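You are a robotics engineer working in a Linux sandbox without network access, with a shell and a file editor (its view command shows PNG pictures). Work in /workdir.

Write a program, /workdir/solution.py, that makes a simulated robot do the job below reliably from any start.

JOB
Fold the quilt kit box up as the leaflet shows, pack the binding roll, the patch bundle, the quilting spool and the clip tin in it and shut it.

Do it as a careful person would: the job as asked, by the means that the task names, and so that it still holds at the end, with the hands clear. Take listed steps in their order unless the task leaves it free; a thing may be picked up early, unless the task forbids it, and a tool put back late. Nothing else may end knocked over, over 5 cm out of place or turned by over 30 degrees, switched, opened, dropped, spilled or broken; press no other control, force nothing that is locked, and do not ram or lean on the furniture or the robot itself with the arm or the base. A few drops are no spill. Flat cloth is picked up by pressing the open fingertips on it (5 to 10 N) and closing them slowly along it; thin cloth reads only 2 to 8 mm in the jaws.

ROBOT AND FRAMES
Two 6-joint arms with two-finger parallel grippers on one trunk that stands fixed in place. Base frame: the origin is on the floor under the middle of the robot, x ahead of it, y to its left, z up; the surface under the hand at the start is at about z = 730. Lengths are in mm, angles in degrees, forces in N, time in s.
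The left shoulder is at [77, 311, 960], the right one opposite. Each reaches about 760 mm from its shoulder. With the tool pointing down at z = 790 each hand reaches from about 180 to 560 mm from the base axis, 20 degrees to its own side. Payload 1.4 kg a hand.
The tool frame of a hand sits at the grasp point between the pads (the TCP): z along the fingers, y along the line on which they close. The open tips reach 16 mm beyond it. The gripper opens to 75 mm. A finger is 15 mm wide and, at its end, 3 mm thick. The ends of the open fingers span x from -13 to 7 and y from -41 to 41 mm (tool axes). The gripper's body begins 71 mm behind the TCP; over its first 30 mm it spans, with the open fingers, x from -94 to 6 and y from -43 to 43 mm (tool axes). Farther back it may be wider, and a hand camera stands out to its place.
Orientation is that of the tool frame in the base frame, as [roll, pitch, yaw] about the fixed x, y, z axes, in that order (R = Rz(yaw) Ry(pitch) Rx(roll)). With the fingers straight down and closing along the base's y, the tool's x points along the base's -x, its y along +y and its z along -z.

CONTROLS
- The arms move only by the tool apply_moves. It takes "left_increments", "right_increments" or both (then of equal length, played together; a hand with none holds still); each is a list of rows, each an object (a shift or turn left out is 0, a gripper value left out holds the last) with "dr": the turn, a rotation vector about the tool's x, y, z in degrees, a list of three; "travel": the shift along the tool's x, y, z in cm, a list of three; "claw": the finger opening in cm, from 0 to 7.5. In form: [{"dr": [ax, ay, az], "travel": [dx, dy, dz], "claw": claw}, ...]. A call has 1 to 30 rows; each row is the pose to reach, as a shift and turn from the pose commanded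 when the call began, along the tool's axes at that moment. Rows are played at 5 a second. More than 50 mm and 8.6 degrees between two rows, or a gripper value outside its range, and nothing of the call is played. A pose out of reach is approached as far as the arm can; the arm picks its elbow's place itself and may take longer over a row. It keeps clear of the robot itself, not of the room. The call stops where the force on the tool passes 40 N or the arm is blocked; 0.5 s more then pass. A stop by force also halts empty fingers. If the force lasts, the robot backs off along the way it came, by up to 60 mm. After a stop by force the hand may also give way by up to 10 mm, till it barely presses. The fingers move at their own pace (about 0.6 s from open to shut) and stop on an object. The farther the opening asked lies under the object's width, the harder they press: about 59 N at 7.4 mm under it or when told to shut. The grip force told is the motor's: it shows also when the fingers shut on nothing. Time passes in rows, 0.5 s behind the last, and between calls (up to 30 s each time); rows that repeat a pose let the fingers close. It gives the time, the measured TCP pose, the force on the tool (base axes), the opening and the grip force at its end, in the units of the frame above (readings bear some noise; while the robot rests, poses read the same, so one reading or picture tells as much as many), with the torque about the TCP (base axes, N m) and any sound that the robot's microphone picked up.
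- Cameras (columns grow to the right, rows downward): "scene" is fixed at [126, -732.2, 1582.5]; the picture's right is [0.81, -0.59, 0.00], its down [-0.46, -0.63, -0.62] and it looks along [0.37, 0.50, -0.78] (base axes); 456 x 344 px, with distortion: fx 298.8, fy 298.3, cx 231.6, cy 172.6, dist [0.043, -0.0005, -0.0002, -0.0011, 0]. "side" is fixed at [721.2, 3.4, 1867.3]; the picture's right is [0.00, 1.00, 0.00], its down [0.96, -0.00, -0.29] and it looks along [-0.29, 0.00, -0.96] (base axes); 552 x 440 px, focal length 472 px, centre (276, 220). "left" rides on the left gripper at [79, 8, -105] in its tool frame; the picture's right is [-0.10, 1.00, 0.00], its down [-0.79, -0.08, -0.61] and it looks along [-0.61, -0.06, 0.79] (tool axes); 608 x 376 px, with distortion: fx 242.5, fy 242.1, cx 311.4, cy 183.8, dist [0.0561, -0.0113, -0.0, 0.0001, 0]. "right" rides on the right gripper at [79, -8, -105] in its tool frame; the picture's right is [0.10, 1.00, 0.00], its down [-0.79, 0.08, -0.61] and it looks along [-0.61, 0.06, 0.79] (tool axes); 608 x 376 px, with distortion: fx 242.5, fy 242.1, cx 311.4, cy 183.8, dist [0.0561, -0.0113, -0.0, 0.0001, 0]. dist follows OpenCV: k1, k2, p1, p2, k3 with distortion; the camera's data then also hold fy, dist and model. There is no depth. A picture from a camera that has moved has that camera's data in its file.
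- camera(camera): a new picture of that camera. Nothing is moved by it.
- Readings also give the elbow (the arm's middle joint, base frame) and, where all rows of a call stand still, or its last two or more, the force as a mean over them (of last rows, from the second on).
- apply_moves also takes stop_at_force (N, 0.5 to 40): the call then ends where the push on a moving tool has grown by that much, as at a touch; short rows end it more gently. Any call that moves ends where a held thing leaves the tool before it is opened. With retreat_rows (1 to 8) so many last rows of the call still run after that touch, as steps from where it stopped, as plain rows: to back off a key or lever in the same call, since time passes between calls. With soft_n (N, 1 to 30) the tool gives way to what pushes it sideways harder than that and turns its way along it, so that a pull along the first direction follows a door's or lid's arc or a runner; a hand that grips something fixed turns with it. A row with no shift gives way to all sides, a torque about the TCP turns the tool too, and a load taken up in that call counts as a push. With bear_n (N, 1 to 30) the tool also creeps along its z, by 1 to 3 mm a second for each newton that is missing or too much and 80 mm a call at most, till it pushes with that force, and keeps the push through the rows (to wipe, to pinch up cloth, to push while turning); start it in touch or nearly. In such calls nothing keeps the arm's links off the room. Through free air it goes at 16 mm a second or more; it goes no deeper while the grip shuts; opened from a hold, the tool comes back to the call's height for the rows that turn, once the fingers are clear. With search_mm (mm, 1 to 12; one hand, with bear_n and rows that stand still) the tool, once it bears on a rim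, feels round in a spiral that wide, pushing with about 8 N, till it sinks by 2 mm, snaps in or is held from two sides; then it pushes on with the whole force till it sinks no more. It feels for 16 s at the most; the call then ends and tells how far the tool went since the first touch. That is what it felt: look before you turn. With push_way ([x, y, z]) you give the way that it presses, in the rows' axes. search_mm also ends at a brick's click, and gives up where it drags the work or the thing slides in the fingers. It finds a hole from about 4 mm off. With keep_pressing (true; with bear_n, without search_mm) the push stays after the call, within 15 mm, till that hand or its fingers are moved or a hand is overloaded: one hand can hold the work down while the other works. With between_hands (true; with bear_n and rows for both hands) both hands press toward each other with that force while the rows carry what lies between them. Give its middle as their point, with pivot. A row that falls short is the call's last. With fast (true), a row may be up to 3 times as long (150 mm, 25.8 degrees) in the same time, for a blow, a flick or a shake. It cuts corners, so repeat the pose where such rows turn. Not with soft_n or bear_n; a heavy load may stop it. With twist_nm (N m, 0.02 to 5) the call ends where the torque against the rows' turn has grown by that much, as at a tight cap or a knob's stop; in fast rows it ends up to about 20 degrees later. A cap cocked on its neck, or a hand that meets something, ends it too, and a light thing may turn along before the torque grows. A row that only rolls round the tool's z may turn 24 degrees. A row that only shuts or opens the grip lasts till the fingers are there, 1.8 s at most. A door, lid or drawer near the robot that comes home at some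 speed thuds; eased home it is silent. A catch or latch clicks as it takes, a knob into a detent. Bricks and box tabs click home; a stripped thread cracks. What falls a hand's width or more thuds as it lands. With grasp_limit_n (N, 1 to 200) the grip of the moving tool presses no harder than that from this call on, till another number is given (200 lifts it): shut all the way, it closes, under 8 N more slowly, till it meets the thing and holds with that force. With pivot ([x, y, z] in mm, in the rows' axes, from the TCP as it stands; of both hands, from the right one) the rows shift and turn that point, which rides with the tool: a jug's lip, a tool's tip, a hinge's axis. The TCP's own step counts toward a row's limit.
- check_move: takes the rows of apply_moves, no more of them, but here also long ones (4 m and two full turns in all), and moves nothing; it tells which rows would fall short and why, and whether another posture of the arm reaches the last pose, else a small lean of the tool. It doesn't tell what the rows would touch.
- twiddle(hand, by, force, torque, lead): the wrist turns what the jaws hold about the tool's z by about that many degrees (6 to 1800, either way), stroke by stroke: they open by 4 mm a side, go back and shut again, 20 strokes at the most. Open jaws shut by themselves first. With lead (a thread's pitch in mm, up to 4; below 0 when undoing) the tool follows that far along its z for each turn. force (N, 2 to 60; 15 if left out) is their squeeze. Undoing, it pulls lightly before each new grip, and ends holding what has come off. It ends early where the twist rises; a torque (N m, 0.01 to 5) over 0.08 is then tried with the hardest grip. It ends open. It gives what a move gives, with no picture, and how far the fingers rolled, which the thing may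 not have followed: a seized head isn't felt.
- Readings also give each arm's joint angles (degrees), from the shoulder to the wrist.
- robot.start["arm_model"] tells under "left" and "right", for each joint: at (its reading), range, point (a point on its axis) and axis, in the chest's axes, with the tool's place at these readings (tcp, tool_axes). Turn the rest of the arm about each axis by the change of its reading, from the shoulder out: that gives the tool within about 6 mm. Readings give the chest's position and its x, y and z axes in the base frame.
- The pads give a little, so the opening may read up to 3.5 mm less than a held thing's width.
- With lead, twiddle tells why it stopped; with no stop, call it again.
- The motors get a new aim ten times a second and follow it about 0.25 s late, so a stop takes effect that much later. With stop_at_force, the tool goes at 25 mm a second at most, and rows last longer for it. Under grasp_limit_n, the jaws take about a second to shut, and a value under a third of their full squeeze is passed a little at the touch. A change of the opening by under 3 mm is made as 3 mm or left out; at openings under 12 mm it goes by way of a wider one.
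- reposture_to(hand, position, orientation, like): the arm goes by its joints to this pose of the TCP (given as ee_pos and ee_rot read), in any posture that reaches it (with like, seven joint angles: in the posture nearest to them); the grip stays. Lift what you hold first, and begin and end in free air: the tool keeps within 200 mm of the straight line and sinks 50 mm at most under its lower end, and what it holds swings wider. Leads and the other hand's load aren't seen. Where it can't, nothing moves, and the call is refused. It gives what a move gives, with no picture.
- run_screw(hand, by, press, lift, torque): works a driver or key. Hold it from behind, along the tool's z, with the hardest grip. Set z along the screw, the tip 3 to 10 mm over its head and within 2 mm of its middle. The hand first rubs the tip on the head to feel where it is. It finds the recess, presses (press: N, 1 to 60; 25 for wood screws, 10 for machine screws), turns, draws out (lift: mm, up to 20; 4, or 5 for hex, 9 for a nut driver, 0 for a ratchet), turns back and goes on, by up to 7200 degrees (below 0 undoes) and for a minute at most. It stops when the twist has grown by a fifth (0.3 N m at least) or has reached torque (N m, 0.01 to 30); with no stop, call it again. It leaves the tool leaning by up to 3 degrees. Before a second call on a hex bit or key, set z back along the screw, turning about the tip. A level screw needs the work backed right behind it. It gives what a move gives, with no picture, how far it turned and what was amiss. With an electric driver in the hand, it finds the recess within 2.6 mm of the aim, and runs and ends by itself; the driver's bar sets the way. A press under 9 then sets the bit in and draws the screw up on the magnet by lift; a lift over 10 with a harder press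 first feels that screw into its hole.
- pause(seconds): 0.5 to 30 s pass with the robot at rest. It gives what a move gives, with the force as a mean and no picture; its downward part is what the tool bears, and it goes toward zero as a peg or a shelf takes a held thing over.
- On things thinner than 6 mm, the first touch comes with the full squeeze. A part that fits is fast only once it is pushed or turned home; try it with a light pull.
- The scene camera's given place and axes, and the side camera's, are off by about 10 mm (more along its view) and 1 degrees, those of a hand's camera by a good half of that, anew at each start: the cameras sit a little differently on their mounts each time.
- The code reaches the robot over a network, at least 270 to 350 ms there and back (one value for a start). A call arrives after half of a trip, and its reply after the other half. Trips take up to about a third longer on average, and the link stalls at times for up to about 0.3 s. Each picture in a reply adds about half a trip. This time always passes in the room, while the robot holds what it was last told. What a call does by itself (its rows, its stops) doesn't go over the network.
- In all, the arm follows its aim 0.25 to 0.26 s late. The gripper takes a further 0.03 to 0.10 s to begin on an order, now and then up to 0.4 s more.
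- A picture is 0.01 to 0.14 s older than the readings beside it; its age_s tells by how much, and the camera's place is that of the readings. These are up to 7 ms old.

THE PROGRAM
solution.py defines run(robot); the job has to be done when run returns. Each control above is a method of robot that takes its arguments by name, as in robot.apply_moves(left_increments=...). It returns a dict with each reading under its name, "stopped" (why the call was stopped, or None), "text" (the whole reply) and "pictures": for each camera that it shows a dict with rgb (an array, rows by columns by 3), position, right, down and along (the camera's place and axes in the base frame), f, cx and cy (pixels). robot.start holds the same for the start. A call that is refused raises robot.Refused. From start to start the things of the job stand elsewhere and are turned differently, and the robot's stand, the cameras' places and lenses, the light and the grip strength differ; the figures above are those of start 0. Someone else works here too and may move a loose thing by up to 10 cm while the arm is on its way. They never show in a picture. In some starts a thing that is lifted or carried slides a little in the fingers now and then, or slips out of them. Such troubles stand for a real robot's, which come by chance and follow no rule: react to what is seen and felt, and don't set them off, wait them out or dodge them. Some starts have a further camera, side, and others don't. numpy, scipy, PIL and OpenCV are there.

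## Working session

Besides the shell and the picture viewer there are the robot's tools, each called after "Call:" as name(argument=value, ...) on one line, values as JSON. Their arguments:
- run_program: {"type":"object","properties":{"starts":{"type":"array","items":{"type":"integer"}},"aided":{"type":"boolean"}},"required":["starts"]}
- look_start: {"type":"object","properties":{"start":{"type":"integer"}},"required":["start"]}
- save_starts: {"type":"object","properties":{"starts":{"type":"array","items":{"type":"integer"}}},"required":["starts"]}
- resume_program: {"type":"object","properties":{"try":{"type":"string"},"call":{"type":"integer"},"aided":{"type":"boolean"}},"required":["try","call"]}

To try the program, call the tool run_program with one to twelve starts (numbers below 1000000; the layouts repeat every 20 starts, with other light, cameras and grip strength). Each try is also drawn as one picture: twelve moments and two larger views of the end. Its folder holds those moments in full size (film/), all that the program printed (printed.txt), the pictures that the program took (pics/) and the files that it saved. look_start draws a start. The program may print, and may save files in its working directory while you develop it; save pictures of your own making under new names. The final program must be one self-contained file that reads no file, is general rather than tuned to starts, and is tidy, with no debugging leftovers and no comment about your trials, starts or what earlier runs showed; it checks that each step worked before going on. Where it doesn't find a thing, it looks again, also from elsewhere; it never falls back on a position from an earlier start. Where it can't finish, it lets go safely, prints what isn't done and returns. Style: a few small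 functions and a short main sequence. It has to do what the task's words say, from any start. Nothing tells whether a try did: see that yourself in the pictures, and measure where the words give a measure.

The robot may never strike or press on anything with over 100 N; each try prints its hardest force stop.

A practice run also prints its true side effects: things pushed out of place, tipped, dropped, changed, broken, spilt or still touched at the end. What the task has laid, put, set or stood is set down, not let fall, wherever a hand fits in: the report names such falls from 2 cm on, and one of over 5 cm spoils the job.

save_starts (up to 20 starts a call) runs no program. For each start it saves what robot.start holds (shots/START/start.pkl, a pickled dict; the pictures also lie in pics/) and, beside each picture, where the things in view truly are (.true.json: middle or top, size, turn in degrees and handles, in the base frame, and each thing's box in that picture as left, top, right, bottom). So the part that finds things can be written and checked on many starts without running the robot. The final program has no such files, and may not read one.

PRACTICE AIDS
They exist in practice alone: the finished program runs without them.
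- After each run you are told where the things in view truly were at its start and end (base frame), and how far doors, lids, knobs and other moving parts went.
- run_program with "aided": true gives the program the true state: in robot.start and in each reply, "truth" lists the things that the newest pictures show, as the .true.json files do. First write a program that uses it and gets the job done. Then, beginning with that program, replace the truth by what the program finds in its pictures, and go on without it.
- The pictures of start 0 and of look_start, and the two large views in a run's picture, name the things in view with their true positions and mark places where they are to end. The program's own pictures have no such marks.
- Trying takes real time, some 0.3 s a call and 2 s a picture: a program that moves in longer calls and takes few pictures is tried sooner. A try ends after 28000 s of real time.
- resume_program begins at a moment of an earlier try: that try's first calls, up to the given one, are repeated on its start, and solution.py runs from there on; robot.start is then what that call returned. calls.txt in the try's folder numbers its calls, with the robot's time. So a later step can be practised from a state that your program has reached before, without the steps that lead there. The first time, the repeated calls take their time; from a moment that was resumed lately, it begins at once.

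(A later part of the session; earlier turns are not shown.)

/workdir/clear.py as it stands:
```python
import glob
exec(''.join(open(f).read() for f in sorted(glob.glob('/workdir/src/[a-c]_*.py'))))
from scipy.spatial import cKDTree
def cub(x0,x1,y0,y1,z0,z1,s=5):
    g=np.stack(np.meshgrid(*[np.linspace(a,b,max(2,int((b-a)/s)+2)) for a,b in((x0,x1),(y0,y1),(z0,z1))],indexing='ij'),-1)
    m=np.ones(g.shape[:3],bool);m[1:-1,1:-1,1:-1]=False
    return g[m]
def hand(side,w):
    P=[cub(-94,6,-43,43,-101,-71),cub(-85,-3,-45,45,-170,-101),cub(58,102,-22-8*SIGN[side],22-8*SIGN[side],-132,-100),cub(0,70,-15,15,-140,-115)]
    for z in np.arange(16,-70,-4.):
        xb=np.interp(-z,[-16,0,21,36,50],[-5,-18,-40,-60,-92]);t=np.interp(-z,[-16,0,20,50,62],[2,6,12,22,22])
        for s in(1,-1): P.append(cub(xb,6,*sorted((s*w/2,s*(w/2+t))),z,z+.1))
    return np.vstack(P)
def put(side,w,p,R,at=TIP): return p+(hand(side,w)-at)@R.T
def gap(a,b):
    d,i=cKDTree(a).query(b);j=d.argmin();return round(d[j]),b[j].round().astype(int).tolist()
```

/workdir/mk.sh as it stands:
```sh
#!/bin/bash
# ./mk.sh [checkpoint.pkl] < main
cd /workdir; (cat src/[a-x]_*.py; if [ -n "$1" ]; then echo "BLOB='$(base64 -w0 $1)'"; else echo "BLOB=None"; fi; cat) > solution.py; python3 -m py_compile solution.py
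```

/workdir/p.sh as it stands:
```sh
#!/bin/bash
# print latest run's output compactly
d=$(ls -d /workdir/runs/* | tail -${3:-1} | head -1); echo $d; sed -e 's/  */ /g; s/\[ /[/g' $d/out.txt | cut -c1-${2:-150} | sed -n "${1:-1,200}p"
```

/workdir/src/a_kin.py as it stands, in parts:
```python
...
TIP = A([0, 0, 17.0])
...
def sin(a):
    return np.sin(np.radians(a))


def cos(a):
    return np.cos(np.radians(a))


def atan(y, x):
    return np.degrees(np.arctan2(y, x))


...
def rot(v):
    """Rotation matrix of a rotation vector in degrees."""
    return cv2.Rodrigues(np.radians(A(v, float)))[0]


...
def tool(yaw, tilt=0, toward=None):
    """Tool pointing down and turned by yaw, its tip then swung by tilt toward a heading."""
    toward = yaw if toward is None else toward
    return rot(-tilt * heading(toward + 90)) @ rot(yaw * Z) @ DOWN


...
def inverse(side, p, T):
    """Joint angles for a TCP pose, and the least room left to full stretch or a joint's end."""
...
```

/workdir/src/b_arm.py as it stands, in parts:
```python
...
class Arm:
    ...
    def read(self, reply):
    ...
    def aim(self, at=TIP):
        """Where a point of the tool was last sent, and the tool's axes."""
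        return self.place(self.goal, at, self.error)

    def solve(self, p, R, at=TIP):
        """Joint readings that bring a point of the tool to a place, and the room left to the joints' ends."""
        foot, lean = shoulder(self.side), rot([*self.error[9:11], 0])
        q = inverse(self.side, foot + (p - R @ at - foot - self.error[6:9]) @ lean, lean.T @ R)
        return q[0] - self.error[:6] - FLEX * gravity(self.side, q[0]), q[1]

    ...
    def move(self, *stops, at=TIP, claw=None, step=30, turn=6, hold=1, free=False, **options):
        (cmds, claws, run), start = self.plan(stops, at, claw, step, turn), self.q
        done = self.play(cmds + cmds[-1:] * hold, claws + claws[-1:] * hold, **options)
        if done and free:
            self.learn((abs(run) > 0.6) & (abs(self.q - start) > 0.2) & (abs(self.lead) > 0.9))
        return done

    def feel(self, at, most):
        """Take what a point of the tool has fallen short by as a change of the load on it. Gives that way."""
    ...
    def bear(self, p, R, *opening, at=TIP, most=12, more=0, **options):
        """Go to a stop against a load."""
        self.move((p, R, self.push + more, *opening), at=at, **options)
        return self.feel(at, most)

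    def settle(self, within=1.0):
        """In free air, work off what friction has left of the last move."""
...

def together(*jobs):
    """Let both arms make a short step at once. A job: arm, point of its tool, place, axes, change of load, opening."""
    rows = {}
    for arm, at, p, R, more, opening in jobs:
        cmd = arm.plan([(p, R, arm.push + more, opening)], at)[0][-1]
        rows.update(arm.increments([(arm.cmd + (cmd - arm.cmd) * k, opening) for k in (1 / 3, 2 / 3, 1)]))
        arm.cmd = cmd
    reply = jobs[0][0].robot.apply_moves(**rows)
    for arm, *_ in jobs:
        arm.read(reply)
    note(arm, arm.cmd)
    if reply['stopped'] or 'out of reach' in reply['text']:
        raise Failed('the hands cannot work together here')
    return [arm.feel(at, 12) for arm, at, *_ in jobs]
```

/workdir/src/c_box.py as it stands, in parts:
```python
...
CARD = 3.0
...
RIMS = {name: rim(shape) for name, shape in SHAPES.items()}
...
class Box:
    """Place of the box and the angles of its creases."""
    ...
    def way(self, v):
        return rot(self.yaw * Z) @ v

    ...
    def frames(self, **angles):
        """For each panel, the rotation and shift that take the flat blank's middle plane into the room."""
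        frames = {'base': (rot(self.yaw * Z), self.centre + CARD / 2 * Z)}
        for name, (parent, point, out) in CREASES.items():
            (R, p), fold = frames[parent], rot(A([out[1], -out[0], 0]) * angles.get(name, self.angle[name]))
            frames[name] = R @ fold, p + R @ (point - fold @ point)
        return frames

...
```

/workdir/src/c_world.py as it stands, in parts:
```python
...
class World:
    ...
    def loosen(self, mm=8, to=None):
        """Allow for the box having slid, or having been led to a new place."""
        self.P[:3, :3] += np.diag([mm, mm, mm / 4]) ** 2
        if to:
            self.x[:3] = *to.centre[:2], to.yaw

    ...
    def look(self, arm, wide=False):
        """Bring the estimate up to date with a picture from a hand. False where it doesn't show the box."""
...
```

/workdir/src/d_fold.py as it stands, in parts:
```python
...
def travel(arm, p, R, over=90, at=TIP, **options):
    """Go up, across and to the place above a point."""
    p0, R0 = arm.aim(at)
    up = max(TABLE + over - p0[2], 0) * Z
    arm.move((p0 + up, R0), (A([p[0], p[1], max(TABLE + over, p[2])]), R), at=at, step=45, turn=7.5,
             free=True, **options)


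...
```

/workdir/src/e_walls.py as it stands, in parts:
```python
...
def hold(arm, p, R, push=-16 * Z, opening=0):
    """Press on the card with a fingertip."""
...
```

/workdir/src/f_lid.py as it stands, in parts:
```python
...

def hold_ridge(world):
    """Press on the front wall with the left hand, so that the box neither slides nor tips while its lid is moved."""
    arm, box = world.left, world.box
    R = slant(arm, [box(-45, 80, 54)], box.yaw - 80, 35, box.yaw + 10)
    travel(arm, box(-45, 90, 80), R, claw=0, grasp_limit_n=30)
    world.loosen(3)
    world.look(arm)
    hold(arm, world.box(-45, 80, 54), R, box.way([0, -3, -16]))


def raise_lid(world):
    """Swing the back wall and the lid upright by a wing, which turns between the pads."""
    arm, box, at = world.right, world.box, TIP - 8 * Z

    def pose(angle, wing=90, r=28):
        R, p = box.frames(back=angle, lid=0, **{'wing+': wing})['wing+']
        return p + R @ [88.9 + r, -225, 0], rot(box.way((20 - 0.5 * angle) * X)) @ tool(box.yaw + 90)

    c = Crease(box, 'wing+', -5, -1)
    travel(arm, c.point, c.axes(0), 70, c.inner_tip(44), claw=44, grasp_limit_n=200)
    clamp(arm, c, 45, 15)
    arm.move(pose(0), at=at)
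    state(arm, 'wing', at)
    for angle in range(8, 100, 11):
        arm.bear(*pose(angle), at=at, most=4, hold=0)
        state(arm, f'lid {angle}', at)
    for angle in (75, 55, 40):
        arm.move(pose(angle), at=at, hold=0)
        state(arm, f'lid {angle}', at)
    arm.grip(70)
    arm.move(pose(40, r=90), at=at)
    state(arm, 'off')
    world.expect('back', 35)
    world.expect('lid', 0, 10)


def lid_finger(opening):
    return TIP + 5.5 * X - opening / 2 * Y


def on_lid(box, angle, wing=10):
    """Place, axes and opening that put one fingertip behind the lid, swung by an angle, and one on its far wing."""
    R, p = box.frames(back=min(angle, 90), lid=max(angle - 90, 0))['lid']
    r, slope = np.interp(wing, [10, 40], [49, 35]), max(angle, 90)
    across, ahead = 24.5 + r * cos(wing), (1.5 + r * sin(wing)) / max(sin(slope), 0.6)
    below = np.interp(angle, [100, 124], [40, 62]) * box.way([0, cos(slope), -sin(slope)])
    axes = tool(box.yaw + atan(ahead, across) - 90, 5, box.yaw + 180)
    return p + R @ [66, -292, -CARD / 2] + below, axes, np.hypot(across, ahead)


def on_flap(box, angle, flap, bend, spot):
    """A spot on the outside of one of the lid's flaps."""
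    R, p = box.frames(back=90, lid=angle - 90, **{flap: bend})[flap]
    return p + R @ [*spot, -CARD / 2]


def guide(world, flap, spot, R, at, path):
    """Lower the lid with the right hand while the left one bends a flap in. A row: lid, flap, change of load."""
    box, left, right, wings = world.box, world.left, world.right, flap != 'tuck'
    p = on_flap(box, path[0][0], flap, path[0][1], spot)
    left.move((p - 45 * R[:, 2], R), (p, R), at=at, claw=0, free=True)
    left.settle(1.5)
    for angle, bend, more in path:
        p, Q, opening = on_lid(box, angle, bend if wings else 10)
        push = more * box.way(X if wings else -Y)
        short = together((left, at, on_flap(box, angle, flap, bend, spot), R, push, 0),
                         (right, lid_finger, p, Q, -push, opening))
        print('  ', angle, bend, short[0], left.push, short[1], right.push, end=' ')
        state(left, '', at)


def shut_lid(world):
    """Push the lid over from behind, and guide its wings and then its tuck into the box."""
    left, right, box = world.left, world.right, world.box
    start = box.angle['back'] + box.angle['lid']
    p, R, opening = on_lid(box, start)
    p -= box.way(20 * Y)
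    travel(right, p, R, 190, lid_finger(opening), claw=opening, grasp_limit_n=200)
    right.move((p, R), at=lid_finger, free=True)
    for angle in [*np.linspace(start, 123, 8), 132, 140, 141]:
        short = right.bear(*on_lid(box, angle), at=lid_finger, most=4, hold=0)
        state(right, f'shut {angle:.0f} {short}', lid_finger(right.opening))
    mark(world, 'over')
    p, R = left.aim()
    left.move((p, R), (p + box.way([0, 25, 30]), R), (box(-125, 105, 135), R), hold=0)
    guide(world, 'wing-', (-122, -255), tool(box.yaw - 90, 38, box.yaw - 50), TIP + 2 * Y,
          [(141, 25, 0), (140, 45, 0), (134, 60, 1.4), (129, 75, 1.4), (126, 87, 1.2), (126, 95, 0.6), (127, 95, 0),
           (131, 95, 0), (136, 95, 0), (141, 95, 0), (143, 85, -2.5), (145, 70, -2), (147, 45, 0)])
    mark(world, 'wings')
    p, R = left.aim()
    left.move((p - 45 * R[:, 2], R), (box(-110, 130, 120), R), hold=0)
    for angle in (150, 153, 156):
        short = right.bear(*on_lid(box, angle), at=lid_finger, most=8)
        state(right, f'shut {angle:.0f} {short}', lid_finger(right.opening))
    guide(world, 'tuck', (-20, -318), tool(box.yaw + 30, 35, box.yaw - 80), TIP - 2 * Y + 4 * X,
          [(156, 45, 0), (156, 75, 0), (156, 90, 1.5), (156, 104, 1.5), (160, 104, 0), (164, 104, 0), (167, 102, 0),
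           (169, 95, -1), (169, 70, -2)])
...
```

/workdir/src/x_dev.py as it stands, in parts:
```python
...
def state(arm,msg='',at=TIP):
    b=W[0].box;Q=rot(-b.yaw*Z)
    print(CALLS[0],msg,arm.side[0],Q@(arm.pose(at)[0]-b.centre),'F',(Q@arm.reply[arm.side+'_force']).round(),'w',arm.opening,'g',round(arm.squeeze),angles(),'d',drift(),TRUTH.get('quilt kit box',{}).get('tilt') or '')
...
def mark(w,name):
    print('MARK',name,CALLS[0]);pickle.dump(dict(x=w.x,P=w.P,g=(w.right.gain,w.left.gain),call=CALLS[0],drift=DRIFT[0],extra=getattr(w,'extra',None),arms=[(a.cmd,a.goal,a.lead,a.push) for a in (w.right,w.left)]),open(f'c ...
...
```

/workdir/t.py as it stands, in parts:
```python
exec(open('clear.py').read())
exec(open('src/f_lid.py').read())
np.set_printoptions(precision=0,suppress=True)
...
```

```bash
cd /workdir && ./p.sh 7,100 210
```

```text
/workdir/runs/085_start16
530 shut 110 [3.3 3.9 -2.4] r [62. -52.5 156.4] F [-0. -2. 2.] w 74.9 g 0 lid=17 d [0.5 0.7 -0.1] 
531 shut 123 [1.8 4.9 -0.1] r [63.7 -37.9 133.6] F [2. -1. 3.] w 74.9 g 0 lid=29 d [0.5 0.7 -0.1] 
532 shut 132 [-0.4 -1.8 -1. ] r [65.8 -19.5 124.8] F [-9. -5. 0.] w 74.9 g 0 lid=41 d [0.5 0.7 -0.1] 
533 shut 140 [-2.5 -1.2 -1.9] r [68. -10.7 116.2] F [-10. -5. -1.] w 74.9 g 0 lid=48 d [0.5 0.7 -0.1] 
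534 shut 141 [-2.5 -1. -2.5] r [68.1 -9.7 115.5] F [-9. -5. 1.] w 74.9 g 0 wing+=49 d [0.5 0.7 -0.1] 
MARK over 534
 141 25 [-0.2 0.9 0.1] [-0.1 0.2 0.2] [-4.4 -4.3 -0.8] [-0.8 1.3 -2.3] 538 l [-119.3 16.7 117.6] F [0. -6. -1.] w 0.0 g 39 back=90 lid=50 wing+=46 d [2.5 2.7 1. ] 
 140 45 [-0. 1.3 -3.1] [0.2 -0.1 -0.6] [-1.6 -4.2 0.9] [-0.9 0.7 -2. ] 539 l [-113.3 21.3 115.2] F [-1. -1. 3.] w 0.0 g 39 d [3.5 5.7 2.2] 
 134 60 [-3.5 0.9 -2.4] [1.2 -0.1 -0.7] [6.7 -2.5 1.3] [-1.5 0.4 -1.5] 540 l [-103.2 18.9 121.5] F [-4. 6. -0.] w 0.0 g 39 lid=42 wing+=50 d [4.5 38.7 6.8] 
 129 75 [-8.7 2.2 -7.4] [1.6 -0.1 -1.3] [13.4 -0.6 1.5] [-1.3 0.2 -0.7] 541 l [-90.1 14.4 132.9] F [-4. 7. -0.] w 0.0 g 39 back=83 lid=39 d [6.5 59.7 8. ] 
 126 87 [-8.8 -0.9 -4.7] [1.7 -0.3 -1.5] [13.8 0.1 3.5] [-0.7 0.1 0.5] 542 l [-83.4 14.6 134.6] F [-6. 6. 0.] w 0.0 g 38 back=79 lid=37 d [12.5 71.7 6.3] 
 126 95 [-6.1 -1.3 -3.4] [1.7 -0.6 -1.9] [12.3 2.3 1.5] [0.2 0.4 1.2] 543 l [-81.4 15.1 133.2] F [-5. 7. 0.] w 0.0 g 38 back=75 d [17.5 80.7 4.5] 
 127 95 [-5.4 0.8 -4.1] [1.1 -0.7 -2.2] [4.3 1. -2.3] [0.6 0.5 0.7] 544 l [-82.1 14.2 132.2] F [-1. -3. 3.] w 0.0 g 38 back=72 lid=35 d [21.5 91.7 5. ] 
 131 95 [-1.3 -0.3 -2.4] [1.2 -1. -2.8] [-0.9 -0.4 -6.5] [0.4 0.5 -0.8] 545 l [-86.2 20.3 123.3] F [-1. -1. 3.] w 0.0 g 39 d [22.5 102.7 8. ] 
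 136 95 [-0.8 -0.7 1.4] [0.9 -0.8 -2.3] [0.2 0. -3.1] [0.4 0.6 -1.5] 546 l [-86.8 26.3 110.2] F [-1. -1. 3.] w 0.0 g 38 back=74 d [23.5 102.7 8.6] 
 141 95 [0.8 -1.3 1.5] [0.9 -0.9 -2.2] [-2.8 -1.1 -0.9] [0. 0.4 -1.7] 547 l [-88.4 31.7 100.3] F [-1. -1. 3.] w 0.0 g 39 back=80 lid=38 d [24.5 101.7 9.1] 
 143 85 [5.8 -1.9 4.5] [-0.9 -0.8 -1.8] [-11.1 -2.4 0.5] [1.3 0.1 -1.7] 548 l [-99.1 33.7 93.5] F [2. -2. 2.] w 0.0 g 38 back=83 d [31.5 98.7 12.6] 
 145 70 [12.6 -1.7 9.2] [-1.7 -0.3 -0.6] [-15.7 -2. 8. ] [1.7 -0.2 0.1] 549 l [-114.3 33.6 86.5] F [4. -6. -0.] w 0.0 g 38 d [35.5 96.7 14.5] 
 147 45 [7.9 1.1 6.5] [-1.2 0.6 0.8] [-10.9 1.1 3.7] [0.5 -0.1 0.8] 550 l [-121.2 27.8 92.1] F [3. -5. -3.] w 0.0 g 38 back=78 lid=36 d [36.5 96.7 15. ] 
MARK wings 550
552 shut 150 [-2.8 1.9 2.4] r [69.5 -3.8 98.3] F [11. 4. -0.] w 72.9 g 0 back=63 lid=31 d [35.5 96.7 14.5] 
553 shut 153 [-0.9 2.3 0. ] r [67.7 -1.8 96.3] F [-2. -1. 1.] w 72.9 g 0 d [34.5 97.7 14.2] 
554 shut 156 [-2.6 3.6 -3.9] r [69.5 -0.8 95.7] F [-2. -1. 2.] w 72.9 g 0 d [34.5 97.7 13.7] 
 156 45 [-1.7 0.7 -1.4] [-0.2 0. -0.1] [-3.4 1.4 -2.5] [-0.5 1.4 -0.4] 559 l [-18.3 84.1 108.8] F [-1. 1. 2.] w 0.0 g 39 d [31.5 100.7 11.5] 
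 156 75 [0.3 -0.8 -0.8] [-0.1 -0.4 -0.5] [-1. 1.6 0.6] [-0.6 1.6 -0.3] 560 l [-20.3 78. 96.6] F [-2. 3. 2.] w 0.0 g 38 d [31.5 100.7 11.4] 
 156 90 [-1.4 1.9 -3.7] [-0.1 -1.9 -1. ] [-0. -3.7 -0.1] [-0.6 2.6 -0.2] 561 l [-18.5 69.7 95.6] F [-6. 4. 2.] w 0.0 g 39 back=67 d [31.5 100.7 11.4] 
 156 104 [-0. 6.4 -5.7] [-0.1 -2.4 -1.3] [0.9 -8.6 -0.5] [-0.4 2.9 0.1] 562 l [-19.8 59.1 95.4] F [-6. 5. 3.] w 0.0 g 39 back=70 d [31.5 100.7 11.4] 
 160 104 [1.2 5.6 -4.6] [0.1 -1.5 -1.5] [0.6 -6.8 -2.7] [-0.2 2.1 -0.2] 563 l [-21. 62.2 83.7] F [1. -0. 3.] w 0.0 g 38 d [30.5 101.7 10.3] 
 164 104 [1.8 4.2 -2.8] [0.3 -0.7 -1.6] [-2. -5.5 -3.5] [-0.4 1.5 -0.8] 564 l [-21.7 65.1 71.2] F [0. -1. 3.] w 0.0 g 39 d [28.5 103.7 9.1] 
 167 102 [1.5 1.9 -0.2] [0.5 -0.2 -1.3] [-0.4 -3.3 -2.8] [-0.4 1.1 -1.2] 565 l [-21.5 69. 60.7] F [-0. -1. 3.] w 0.0 g 39 d [27.5 104.7 8.6] 
 169 95 [1.3 -2.8 1. ] [0.7 0.1 -1.7] [0.6 -0.1 -1.3] [-0.4 0.2 -1.5] 566 l [-21.4 77.2 54.4] F [-0. -2. 3.] w 0.0 g 38 d [27.5 104.7 8.6] 
 169 70 [1.8 -7.7 10.1] [0.6 1.6 -0.3] [-0.2 3.5 -0.1] [-0.5 -1.3 -1.7] 567 l [-22. 92.7 49.5] F [6. -3. -2.] w 0.0 g 38 back=65 lid=36 d [27.5 104.7 8.6] 
MARK tuck 567
569 shut 173 [-0.5 4.6 -5.5] r [67.3 6.2 70.2] F [-3. -1. 6.] w 72.9 g 0 back=63 lid=38 tuck=81 d [27.5 104.7 8.6] 
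570 shut 177 [-1.8 7.7 -9.9] r [68.7 3.8 67.9] F [2. -1. 10.] w 72.9 g 1 back=58 lid=44 d [27.5 104.7 8.6] 
571 shut 181 [0.7 11.7 -2. ] r [66.4 -0. 53.4] F [0. -3. 9.] w 72.9 g 0 back=35 lid=70 d [34.5 118.7 2.8] 
572 shut 181 [1.1 7.3 4. ] r [65.9 4.3 47.3] F [1. -4. 7.] w 72.9 g 0 back=28 lid=77 d [32.5 125.7 3.4] 1
MARK down 572
573 up r [111.2 12.9 108.2] F [-1. -1. -3.] w 72.9 g 0 back=49 lid=43 tuck=75 d [32.5 125.7 3.9] 
 watch [48.8, 42.9, 74.7, 44.9, 51.3] 0
 watch [48.8, 42.9, 74.7, 44.9, 51.3] 0
 watch [48.8, 42.9, 74.7, 44.9, 51.3] 0
```

```bash
cd /workdir && python3 - <<'E'
s=open('src/b_arm.py').read()
s=s.replace("    return [arm.feel(at, 12) for arm, at, *_ in jobs]\n","")
open('src/b_arm.py','w').write(s)
s=open('src/f_lid.py').read()
s=s.replace("132, 140, 141]","132, 140, 146, 147]")
old=s[s.index("          [(141, 25, 0)"):s.index("    mark(world, 'wings')")]
s=s.replace(old,"""          [(147, 15, 0), (147, 35, 2.5), (146, 36, 1.5), (140, 46, 0), (134, 60, 0), (128, 80, 0.3), (126, 95, 0.5), (126, 95, 0),
           (131, 95, 0), (136, 95, 0), (141, 95, 0), (146, 95, 0), (148, 80, -2.5), (150, 60, -2), (150, 45, 0)])
""")
s=s.replace("""        short = together((left, at, on_flap(box, angle, flap, bend, spot), R, push, 0),
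                         (right, lid_finger, p, Q, -push, opening))
""","""        together((left, at, on_flap(box, angle, flap, bend, spot), R, push, 0), (right, lid_finger, p, Q, -push, opening))
        short = left.aim(at)[0] - left.pose(at)[0], p - right.pose(lid_finger(right.opening))[0]
        if bend > 89:
            left.feel(at, 10)
            right.feel(lid_finger, 10)
""")
open('src/f_lid.py','w').write(s)
E
./mk.sh runs/084_start16/ck_ridge.pkl < /tmp/m.txt
```

```text
(no output)
```

Call:
resume_program(try="084_start16", call=521, aided=true)

```text
start 16: the program ran to its end; ended at 1093 s after 63 calls; force stops 0; side effects: kit box lid is still touched; picture: runs/086_start16/film.png
truly, at the start (base frame, mm): quilt kit box middle [431.0, -170.0, 731.0], turned 176.0 degrees; binding roll middle [299.0, 189.0, 753.0], turned -90.0 degrees; quilt kit box inside top [431.0, -172.0, 733.0], turned 176.0 degrees; patch bundle middle [423.0, 125.0, 749.0], turned -86.0 degrees; quilting spool middle [326.0, 117.0, 755.0], turned -90.0 degrees; clip tin middle [401.0, 195.0, 747.0], turned -93.0 degrees; quilt kit box right front ear middle [321.0, -52.0, 731.0], turned to -0.0 degrees (shut 90.0, open 0.0); quilt kit box right side middle [313.0, -161.0, 731.0], turned to 0.0 degrees (shut 90.0, open 0.0); parts board middle [361.0, 157.0, 734.0], turned -90.0 degrees; quilt kit box front wall middle [439.0, -61.0, 731.0], turned to -0.0 degrees (shut 90.0, open 0.0); quilt kit box right back ear middle [305.0, -270.0, 731.0], turned to 0.0 degrees (shut 90.0, open 0.0); quilt kit box wall top middle [441.0, -33.0, 731.0], turned to -0.0 degrees (shut 90.0, open 0.0); quilt kit box inner wall middle [444.0, -5.0, 731.0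], turned to -0.0 degrees (shut 90.0, open 0.0); quilt kit box back wall middle [423.0, -279.0, 731.0], turned to -0.0 degrees (shut 90.0, open 0.0); quilt kit box right lid wing middle [307.0, -378.0, 731.0], turned to 0.0 degrees (shut 90.0, open 0.0); quilt kit box left front ear middle [558.0, -69.0, 731.0], turned to -0.0 degrees (shut 90.0, open 0.0)
truly, at the end (base frame, mm): quilt kit box middle [382.0, -3.0, 732.0], turned 180.0 degrees; binding roll middle [299.0, 190.0, 753.0], turned -90.0 degrees; quilt kit box inside top [382.0, -4.0, 733.0], turned 180.0 degrees; patch bundle middle [423.0, 126.0, 749.0], turned -86.0 degrees; quilting spool middle [326.0, 118.0, 755.0], turned -90.0 degrees; clip tin middle [401.0, 196.0, 747.0], turned -93.0 degrees; quilt kit box left lid wing middle [485.0, -94.0, 856.0], turned to 45.3 degrees (shut 90.0, open 0.0); quilt kit box lid flap middle [382.0, -82.0, 937.0], turned to 73.8 degrees (shut 90.0, open 0.0); quilt kit box lid middle [382.0, -107.0, 854.0], turned to 33.8 degrees (shut 90.0, open 0.0); quilt kit box left back ear middle [447.0, -84.0, 756.0], turned to 89.9 degrees (shut 90.0, open 0.0); quilt kit box right lid wing middle [279.0, -93.0, 856.0], turned to 44.6 degrees (shut 90.0, open 0.0); quilt kit box wall top middle [382.0, 78.0, 782.0], turned to 89.4 degrees (shut 90.0, open 0.0); quilt kit box right side middle [289.0, -2.0, 757.0], turned to 90.0 degrees (shut 90.0, open 0.0); quilt kit box right back ear middle [316.0, -82.0, 756.0], turned to 91.7 degrees (shut 90.0, open 0.0); quilt kit box back wall middle [382.0, -100.0, 753.0], turned to 59.7 degrees (shut 90.0, open 0.0); quilt kit box left side middle [475.0, -3.0, 757.0], turned to 91.5 degrees (shut 90.0, open 0.0)
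truly, parts that move: quilt kit box right front ear turns from 90 (shut) to 0 (open) degrees: -0 at the start, -0 to 90.1 on the way, 89.6 at the end; quilt kit box right side turns from 90 (shut) to 0 (open) degrees: 0 at the start, 0 to 90.1 on the way, 90 at the end; quilt kit box front wall turns from 90 (shut) to 0 (open) degrees: -0 at the start, -0 to 90.5 on the way, 89.4 at the end; quilt kit box right back ear turns from 90 (shut) to 0 (open) degrees: 0 at the start, 0 to 93.5 on the way, 91.7 at the end; quilt kit box wall top turns from 90 (shut) to 0 (open) degrees: -0 at the start, -0 to 89.4 on the way, 89.4 at the end; quilt kit box inner wall turns from 90 (shut) to 0 (open) degrees: -0 at the start, -0 to 89.8 on the way, 89.8 at the end; quilt kit box back wall turns from 90 (shut) to 0 (open) degrees: -0 at the start, -0 to 90.6 on the way, 59.7 at the end; quilt kit box right lid wing turns from 90 (shut) to 0 (open) degrees: 0 at the start, 0 to 44.6 on the way, 44.6 at the end
```

```bash
cd /workdir && ./p.sh 10,100 210
```

```text
/workdir/runs/086_start16
533 shut 140 [-3.5 -0.9 -2.1] r [69.1 -11. 116.4] F [-10. -5. -0.] w 74.9 g 0 lid=48 d [0.5 0.7 -0.1] 
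534 shut 146 [-3.5 1.6 -6.4] r [69.3 -7.3 112.7] F [-8. -6. 3.] w 74.9 g 0 lid=51 wing+=45 d [0.5 0.7 -0.1] 
535 shut 147 [-3.6 0.4 -5.3] r [69.3 -5.1 110.3] F [-6. -5. 4.] w 74.9 g 0 lid=53 wing-=40 wing+=41 d [0.5 0.7 -0.1] 
MARK over 535
 147 15 [0.2 -0.2 -0.7] [0. 0. 0.] [-1.8 -4. -0.5] [-0.7 2.1 -3.3] 541 l [-121.4 21.1 112. ] F [-2. 3. 2.] w 0.0 g 39 back=91 lid=56 wing-=34 back ear+=93 wing+=36 d [0.5 2.7 0.5] 
 147 35 [-7. 5.5 -9.6] [2.5 -0.1 0. ] [7.9 -7.8 1. ] [-3.2 2.2 -3.3] 542 l [-109.7 21.4 112. ] F [-1. -1. 3.] w 0.0 g 38 d [-7.5 10.7 0.5] 
 146 36 [-9.3 5.7 -9. ] [4. -0.1 0. ] [13.5 -7.2 0.6] [-4.7 2.2 -3.3] 543 l [-107.1 20.7 112.9] F [-3. 3. 0.] w 0.0 g 39 back ear+=90 wing+=40 d [-14.5 17.7 -1.9] 
 140 46 [-10.7 5.4 -7.7] [4. -0.1 0. ] [20.2 -7.1 1.2] [-4.7 2.2 -3.3] 544 l [-102.1 17.9 119.5] F [-2. 0. -4.] w 0.0 g 39 lid=51 wing-=35 wing+=45 d [-15.5 24.7 -0.6] 
 134 60 [-13.9 5.2 -9.7] [4. -0.1 0. ] [21. -7.5 2.8] [-4.7 2.2 -3.3] 545 l [-92.7 15. 128.7] F [-2. 1. -3.] w 0.0 g 39 back=89 lid=47 wing+=47 d [-14.5 36.7 3.9] 
 128 80 [-17.8 3.6 -14. ] [4.3 -0.1 0. ] [24.9 -6.9 6.9] [-5. 2.2 -3.3] 546 l [-78.2 12.5 140.8] F [-5. 7. -1.] w 0.0 g 39 back=81 lid=44 d [-24.5 64.7 6.8] 
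 126 95 [-21. 2.2 -15. ] [2.1 0. -0.7] [28.4 -5.5 5.7] [-1.6 1.2 -0.8] 547 l [-66.4 12. 144.8] F [-5. 8. -0.] w 0.0 g 38 back=78 d [-25.5 72.7 5. ] 
 126 95 [-14.9 0.4 -9. ] [0.2 0. -1. ] [16.8 -7. 3.4] [0.6 0.2 0.6] 548 l [-72.6 13.6 138.7] F [-2. 6. 0.] w 0.0 g 39 d [-25.5 72.7 5. ] 
 131 95 [-5.8 0.1 -4.4] [-0.3 -0.2 -1.5] [2.7 -0.9 -4.3] [0.8 0.1 -0.3] 549 l [-81.7 20.1 125.3] F [1. -1. 4.] w 0.0 g 39 back=82 d [-25.5 72.7 4.5] 
 136 95 [-1.4 3.4 -3.6] [-0.4 0. -1.8] [-1.8 -0.9 -0.6] [0.6 -0.1 -0.5] 550 l [-86. 22.3 115.2] F [-1. -1. 5.] w 0.0 g 38 back=86 lid=45 d [-25.5 72.7 4.5] 
 141 95 [1.8 1.6 -1. ] [-0. 0. -2.1] [-1. 0.3 -0.8] [0.4 -0. -0.7] 551 l [-89.3 28.8 102.8] F [-1. -1. 4.] w 0.0 g 39 back=90 lid=47 d [-25.5 74.7 4.5] 
 146 95 [1.4 7.3 -5.6] [0.5 0.4 -2.8] [-2.7 -0.3 -0.8] [0.1 -0.1 -0.9] 552 l [-88.7 27.1 97.2] F [-2. -1. 5.] w 0.0 g 39 lid=50 d [-25.5 74.7 4.5] 
 148 80 [7.6 3.8 1.1] [-2. 0.4 -2.8] [-14.4 -3.7 0.4] [2.6 -0.2 -0.9] 553 l [-103.7 31.3 87. ] F [2. -2. 0.] w 0.0 g 39 back=85 lid=42 d [-28.5 101.7 -3. ] 
 150 60 [15. 3.2 7.2] [-4. 0.5 -2.8] [-24.3 -0.2 9.2] [4.6 -0.2 -0.9] 554 l [-121.7 30.6 80.6] F [3. -5. -0.] w 0.0 g 39 d [-29.5 102.7 -3.5] 
 150 45 [19.8 -6.1 17.7] [-4. 0.5 -2.8] [-27.5 -0.2 7.4] [4.6 -0.2 -0.9] 555 l [-133.4 37. 74.9] F [2. -0. -4.] w 0.0 g 39 wing-=39 d [-28.5 103.7 -3.5] 
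MARK wings 555
557 shut 150 [-28.8 1.6 5.4] r [94.6 -2.8 95.4] F [10. 5. 0.] w 74.9 g 0 back=57 lid=33 wing-=45 d [8.5 111.7 1.7] 
558 shut 153 [-18.2 3.7 3.3] r [84. -2.8 93.1] F [4. 1. 1.] w 74.9 g 0 d [8.5 111.7 1.7] 
559 shut 156 [-8. 2.7 -2.1] r [73.8 0.1 94. ] F [2. 0. 2.] w 74.9 g 0 d [7.5 111.7 1.7] 
 156 45 [0.2 0.4 0.6] [0. 0. 0.] [-3.3 0.5 -2.4] [-1.1 0.7 1.2] 564 l [-20.2 84.3 106.8] F [7. -2. -3.] w 0.0 g 39 back=59 d [7.5 111.7 1.7] 
 156 75 [2.6 -2. 0.1] [0. 0. 0.] [-3.1 0.1 -2.6] [-1.1 0.7 1.2] 565 l [-22.6 79.2 95.8] F [-4. 4. 1.] w 0.0 g 39 d [7.5 111.7 1.7] 
 156 90 [-1. 2.6 -4.4] [-0. -1.4 -0.6] [-1.4 -3.1 -2.5] [-1.2 1.8 0.8] 566 l [-18.9 69. 96.3] F [-6. 6. 2.] w 0.0 g 39 d [7.5 111.7 1.7] 
 156 104 [-1.8 8.6 -8.2] [-0.1 -1.6 -1. ] [1. -7.7 -3.1] [-1. 2.4 0.4] 567 l [-18. 57. 97.9] F [-5. 5. 2.] w 0.0 g 39 back=64 d [7.5 111.7 1.7] 
 160 104 [0.3 6.6 -5.2] [-0. -0.5 -1.1] [1.9 -5.8 -5.7] [-0.8 1.8 -0.6] 568 l [-20.1 61.2 84.3] F [1. -1. 3.] w 0.0 g 39 d [7.5 111.7 1.7] 
 164 104 [1.9 3.1 -2.4] [0.2 -0. -1.3] [2. -4.3 -4.9] [-0.5 1.4 -1.5] 569 l [-21.8 66.2 70.8] F [0. -2. 4.] w 0.0 g 39 d [7.5 111.7 1.7] 
 167 102 [2.5 2.2 -1.2] [0.5 0.4 -1.3] [1.6 -2.5 -1.5] [-0.4 1.1 -1.7] 570 l [-22.4 68.7 61.7] F [-0. -1. 3.] w 0.0 g 39 back=65 lid=35 d [7.5 111.7 1.7] 
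 169 95 [1.1 -2.5 1. ] [0.7 0.8 -1.6] [1.5 1.9 0.3] [-0.3 0.4 -1.7] 571 l [-21.2 76.8 54.3] F [1. -1. 3.] w 0.0 g 39 back=63 d [7.5 111.7 1.7] 
 169 70 [3. -8.1 12.5] [0.7 2.8 -1.6] [2.7 7.4 6.4] [-0.4 -1.6 -1.7] 572 l [-23.2 93.1 47.1] F [5. -3. -5.] w 0.0 g 38 back=60 d [7.5 111.7 1.7] 
MARK tuck 572
574 shut 173 [2. 8.5 3.5] r [64. 2. 61.3] F [1. 0. 4.] w 74.9 g 0 d [7.5 111.7 1.7] 
575 shut 177 [1.7 8.8 -0.3] r [64.3 2.4 58.4] F [5. -0. 6.] w 74.9 g 0 back=59 lid=37 d [7.5 111.7 1.7] 
576 shut 181 [1.8 8.9 -6.9] r [64.2 2.5 58.4] F [0. -2. 7.] w 74.9 g 0 d [7.5 111.7 1.7] 
577 shut 181 [1.7 8.8 -6.9] r [64.3 2.6 58.3] F [2. -3. 8.] w 74.9 g 0 d [7.5 111.7 1.7] 
MARK down 577
578 up r [111.2 9.7 106.6] F [-0. -1. -2.] w 74.9 g 0 lid=34 d [8.5 110.7 1.7] 1
 watch [59.7, 33.8, 73.8, 44.6, 45.3] 0
 watch [59.7, 33.8, 73.8, 44.6, 45.3] 0
 watch [59.7, 33.8, 73.8, 44.6, 45.3] 0
```

```bash
cd /workdir
cp src/f_lid.py /tmp/f_lid_far.py; python3 - <<'E'
s=open('src/b_arm.py').read()
s=s[:s.index("\n\ndef together")]
open('src/b_arm.py','w').write(s)
s=open('src/f_lid.py').read()
s=s[:s.index("def hold_ridge")]+s[s.index("def raise_lid"):s.index("def lid_finger")]
s+='''def lid_finger(opening):
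    return TIP - 3 * X - opening / 2 * Y


def push_lid(arm, box, angle, wing=None, more=(0, 0)):
    """Put one fingertip behind the lid, swung by an angle, and the other on its near wing, bent by another."""
    R, p = box.frames(back=min(angle, 90), lid=max(angle - 90, 0))['lid']
    lean = np.interp(angle, [30, 80, 115, 135], [8, 35, 35, 25])
    slope = max(angle, 110 - lean)
    p = p + R @ [-55, -293, -CARD / 2] + box.way([0, 35 * cos(slope), -35 * sin(slope)])
    axes, opening = tool(box.yaw, lean, box.yaw + 90), 0
    if wing:
        across, down = 35.5 + 33 * cos(wing), 1.5 + 33 * sin(wing)
        axes = rot(R[:, 1] * atan(down, across)) @ tool(box.yaw + 90, lean, box.yaw + 90)
        opening = np.hypot(across, down)
    if more is None:
        return p, axes
    short = arm.bear(p, axes, opening, at=lid_finger, most=12, more=R @ [more[0], 0, more[1]], hold=0)
    state(arm, f'shut {angle:.0f} {wing} {short} {arm.push}', lid_finger(arm.opening))
    return short @ R[:, 2]


def wall_finger(opening):
    return TIP + opening / 2 * Y


def brace(box, angle, wing, tilt):
    """Place, axes and opening that put one fingertip on the far side wall and the other on the lid's far wing."""
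    out, up = 36 * cos(wing) - 3, (-116 * sin(angle - 180) - 36 * sin(wing)) / cos(angle - 90 - tilt)
    opening = min(np.hypot(out, up), 75)
    return box(93.5, 32, 52), tool(box.yaw + atan(out, up) + atan(6, opening), tilt, box.yaw - 92), opening


def shut_lid(world):
    """Push the lid over from behind, and guide its wings and then its tuck into the box."""
    left, right = world.left, world.right
    travel(left, world.box(20, 90, 110), tool(world.box.yaw, 35, world.box.yaw - 80), claw=75, grasp_limit_n=200)
    world.loosen(3)
    world.look(left)
    box = world.box
    tilt = next((t for t in range(35, 52, 2) if left.solve(*brace(box, 124, 95, t)[:2], wall_finger(65))[1] > 12), 52)
    print('tilt', tilt)

    def sweep(angle, wing, inward):
        p, R, opening = brace(box, angle, wing, tilt)
        left.move((p, R, box.way([-inward, -3, -24]), opening), at=wall_finger, grasp_limit_n=200)
        state(left, f'sweep {wing}', wall_finger(left.opening))

    hold(left, *brace(box, 124, 20, tilt)[:2], box.way([0, -3, -24]), 75)
    mark(world, 'brace')
    start = box.angle['back'] + box.angle['lid']
    p, R = push_lid(right, box, start, more=None)
    travel(right, p - box.way(20 * Y), R, 190, claw=0, grasp_limit_n=200)
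    right.move((p - box.way(20 * Y), R), free=True)
    for angle in np.linspace(start, 107, 7):
        push_lid(right, box, angle)
    push_lid(right, box, 115, 15)
    push_lid(right, box, 123, 15)
    mark(world, 'over')
    sweep(123, 55, 0)
    sweep(123, 94, 2)
    for wing, more in ((45, 0), (60, 1.3), (75, 1.5), (90, 1.5), (102, 1)):
        push_lid(right, box, 124, wing, (more, 0))
    for angle in (129, 134, 139):
        sweep(angle - 2, 94, 5)
        push_lid(right, box, angle, 102, (0, 0.5))
    sweep(139, 40, 2)
    for angle, wing, more in ((142, 85, -2), (143, 60, -3), (145, 15, 0)):
        push_lid(right, box, angle, wing, (more, 0))
    mark(world, 'wings')
    p, R = left.aim()
    left.move((p, R), (p - 25 * R[:, 2], R), (p + box.way([10, 130, 45]), R), hold=0)
    R, at = tool(box.yaw - 90, 50), TIP + 6 * X
    left.move((box(0, 130, 75), R, 0, 0), (box(0, 80, 60), R), at=at, free=True)
    left.settle()
    left.move((box(0, 80, 54), R), (box(0, 80, 54), R, -14 * Z), at=at, step=4)
    state(left, 'horn', at)
    mark(world, 'horn')
    for angle in range(148, 173, 4):
        push_lid(right, box, angle, 15, (0, 0.5))
    p, R = left.aim()
    left.move((p, R), (p + box.way([0, 10, 10]), R), (p + box.way([0, 110, 100]), R))
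    for angle in (176, 180, 181):
        push_lid(right, box, angle, 15)
'''
open('src/f_lid.py','w').write(s)
E
cat > t.py <<'E'
exec(open('clear.py').read())
exec(open('src/f_lid.py').read())
np.set_printoptions(precision=0,suppress=True)
box=Box([375,-113],-2)
for ang,wing,L in [(32,None,20),(107,None,20),(123,15,20),(123,15,94),(124,102,94),(139,102,94),(145,15,40),(145,15,0),(170,15,0)]:
    p,Q=push_lid(None,box,ang,wing,None);o=0 if not wing else 68 if wing<50 else 44;a=put('right',o,p,Q,lid_finger(o))
    if L: q,R,w=brace(box,max(123,min(ang,139)),L,41);at=wall_finger(w)
    else: q,R,w,at=box(0,80,54),tool(-92,50),0,TIP+6*X
    b=put('left',w,q,R,at)
    pts=np.vstack([pp+RIMS[n][:,:3]@RR.T for n,(RR,pp) in box.frames(back=min(ang,90),lid=max(ang-90,0),tuck=74,**{'wing+':max(L,50) if ang<140 else 90}).items() if n in('lid','tuck')])
    print(ang,wing,round(w),gap(a,b),gap(pts,b)[0],inverse('right',p-Q@lid_finger(o),Q)[1].round(),inverse('left',q-R@at,R))
E
python3 t.py
```

```text
32 None 75 (244, [495, -140, 830]) 131 44.0 (array([31., 73., 39., 47., 54., 60.]), np.float64(12.34034925133335))
107 None 75 (112, [402, -72, 930]) 37 40.0 (array([31., 73., 39., 47., 54., 60.]), np.float64(12.34034925133335))
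123 15 75 (84, [403, -54, 951]) 21 39.0 (array([31., 73., 39., 47., 54., 60.]), np.float64(12.34034925133335))
123 15 62 (98, [373, -38, 903]) 13 39.0 (array([32., 70., 43., 44., 55., 38.]), np.float64(17.12180993431417))
124 102 61 (101, [373, -37, 902]) 13 25.0 (array([32., 70., 44., 44., 55., 38.]), np.float64(17.37177654228981))
139 102 41 (86, [373, -30, 896]) 4 26.0 (array([31., 69., 47., 42., 54., 37.]), np.float64(21.25976647363575))
145 15 59 (61, [390, -28, 929]) 17 40.0 (array([30., 71., 45., 43., 54., 65.]), np.float64(19.372693788158927))
145 15 0 (36, [335, -28, 917]) 3 40.0 (array([ 35.,  35., 113.,  -1.,  50., -45.]), np.float64(48.00321740459024))
170 15 0 (5, [335, -22, 910]) 6 37.0 (array([ 35.,  35., 113.,  -1.,  50., -45.]), np.float64(48.00321740459024))
```

```bash
cd /workdir && sed -i 's/box(0, 130, 75)/box(45, 130, 75)/; s/box(0, 80, 60)/box(45, 80, 60)/; s/box(0, 80, 54)/box(45, 80, 54)/g; s/sweep(139, 40, 2)/sweep(124, 20, 2)/' src/f_lid.py && ./mk.sh runs/083_start16/ck_lidup.pkl < /tmp/m.txt
```

```text
(no output)
```

Call:
resume_program(try="083_start16", call=516, aided=true)

```text
start 16: the program ran to its end; ended at 1075 s after 59 calls; force stops 1, the hardest at 116 N; side effects: none; picture: runs/087_start16/film.png
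truly, at the start (base frame, mm): quilt kit box middle [431.0, -170.0, 731.0], turned 176.0 degrees; binding roll middle [299.0, 189.0, 753.0], turned -90.0 degrees; quilt kit box inside top [431.0, -172.0, 733.0], turned 176.0 degrees; patch bundle middle [423.0, 125.0, 749.0], turned -86.0 degrees; quilting spool middle [326.0, 117.0, 755.0], turned -90.0 degrees; clip tin middle [401.0, 195.0, 747.0], turned -93.0 degrees; quilt kit box right front ear middle [321.0, -52.0, 731.0], turned to -0.0 degrees (shut 90.0, open 0.0); quilt kit box right side middle [313.0, -161.0, 731.0], turned to 0.0 degrees (shut 90.0, open 0.0); parts board middle [361.0, 157.0, 734.0], turned -90.0 degrees; quilt kit box front wall middle [439.0, -61.0, 731.0], turned to -0.0 degrees (shut 90.0, open 0.0); quilt kit box right back ear middle [305.0, -270.0, 731.0], turned to 0.0 degrees (shut 90.0, open 0.0); quilt kit box wall top middle [441.0, -33.0, 731.0], turned to -0.0 degrees (shut 90.0, open 0.0); quilt kit box inner wall middle [444.0, -5.0, 731.0], turned to -0.0 degrees (shut 90.0, open 0.0); quilt kit box back wall middle [423.0, -279.0, 731.0], turned to -0.0 degrees (shut 90.0, open 0.0); quilt kit box right lid wing middle [307.0, -378.0, 731.0], turned to 0.0 degrees (shut 90.0, open 0.0); quilt kit box left front ear middle [558.0, -69.0, 731.0], turned to -0.0 degrees (shut 90.0, open 0.0)
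truly, at the end (base frame, mm): quilt kit box middle [483.0, 114.0, 771.0], turned 145.0 degrees; binding roll middle [299.0, 191.0, 753.0], turned -89.0 degrees; quilt kit box inside top [482.0, 112.0, 771.0], turned 145.0 degrees; patch bundle middle [437.0, 156.0, 749.0], turned -70.0 degrees; quilting spool middle [327.0, 119.0, 755.0], turned -89.0 degrees; clip tin middle [400.0, 200.0, 747.0], turned -89.0 degrees; quilt kit box lid flap middle [318.0, -125.0, 756.0], turned to 74.0 degrees (shut 90.0, open 0.0); quilt kit box right side middle [401.0, 158.0, 798.0], turned to 90.1 degrees (shut 90.0, open 0.0); quilt kit box wall top middle [517.0, 156.0, 849.0], turned to 90.7 degrees (shut 90.0, open 0.0); quilt kit box right lid wing middle [279.0, 1.0, 755.0], turned to 44.6 degrees (shut 90.0, open 0.0); quilt kit box right back ear middle [381.0, 83.0, 764.0], turned to 91.4 degrees (shut 90.0, open 0.0); quilt kit box lid middle [365.0, -55.0, 736.0], turned to -0.4 degrees (shut 90.0, open 0.0); quilt kit box inner wall middle [519.0, 162.0, 825.0], turned to 88.5 degrees (shut 90.0, open 0.0); quilt kit box front wall middle [523.0, 167.0, 828.0], turned to 89.4 degrees (shut 90.0, open 0.0); quilt kit box back wall middle [424.0, 31.0, 736.0], turned to 24.3 degrees (shut 90.0, open 0.0); quilt kit box left back ear middle [489.0, 8.0, 757.0], turned to 89.4 degrees (shut 90.0, open 0.0)
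truly, parts that move: quilt kit box right front ear turns from 90 (shut) to 0 (open) degrees: -0 at the start, -0 to -0 on the way, -0 at the end; quilt kit box right side turns from 90 (shut) to 0 (open) degrees: 0 at the start, 0 to 90.1 on the way, 90.1 at the end; quilt kit box front wall turns from 90 (shut) to 0 (open) degrees: -0 at the start, -0 to 89.5 on the way, 89.4 at the end; quilt kit box right back ear turns from 90 (shut) to 0 (open) degrees: 0 at the start, 0 to 92.1 on the way, 91.4 at the end; quilt kit box wall top turns from 90 (shut) to 0 (open) degrees: -0 at the start, -0 to 90.7 on the way, 90.7 at the end; quilt kit box inner wall turns from 90 (shut) to 0 (open) degrees: -0 at the start, -0 to 89.9 on the way, 88.5 at the end; quilt kit box back wall turns from 90 (shut) to 0 (open) degrees: -0 at the start, -0 to 46 on the way, 24.3 at the end; quilt kit box right lid wing turns from 90 (shut) to 0 (open) degrees: 0 at the start, 0 to 46.6 on the way, 44.6 at the end
```

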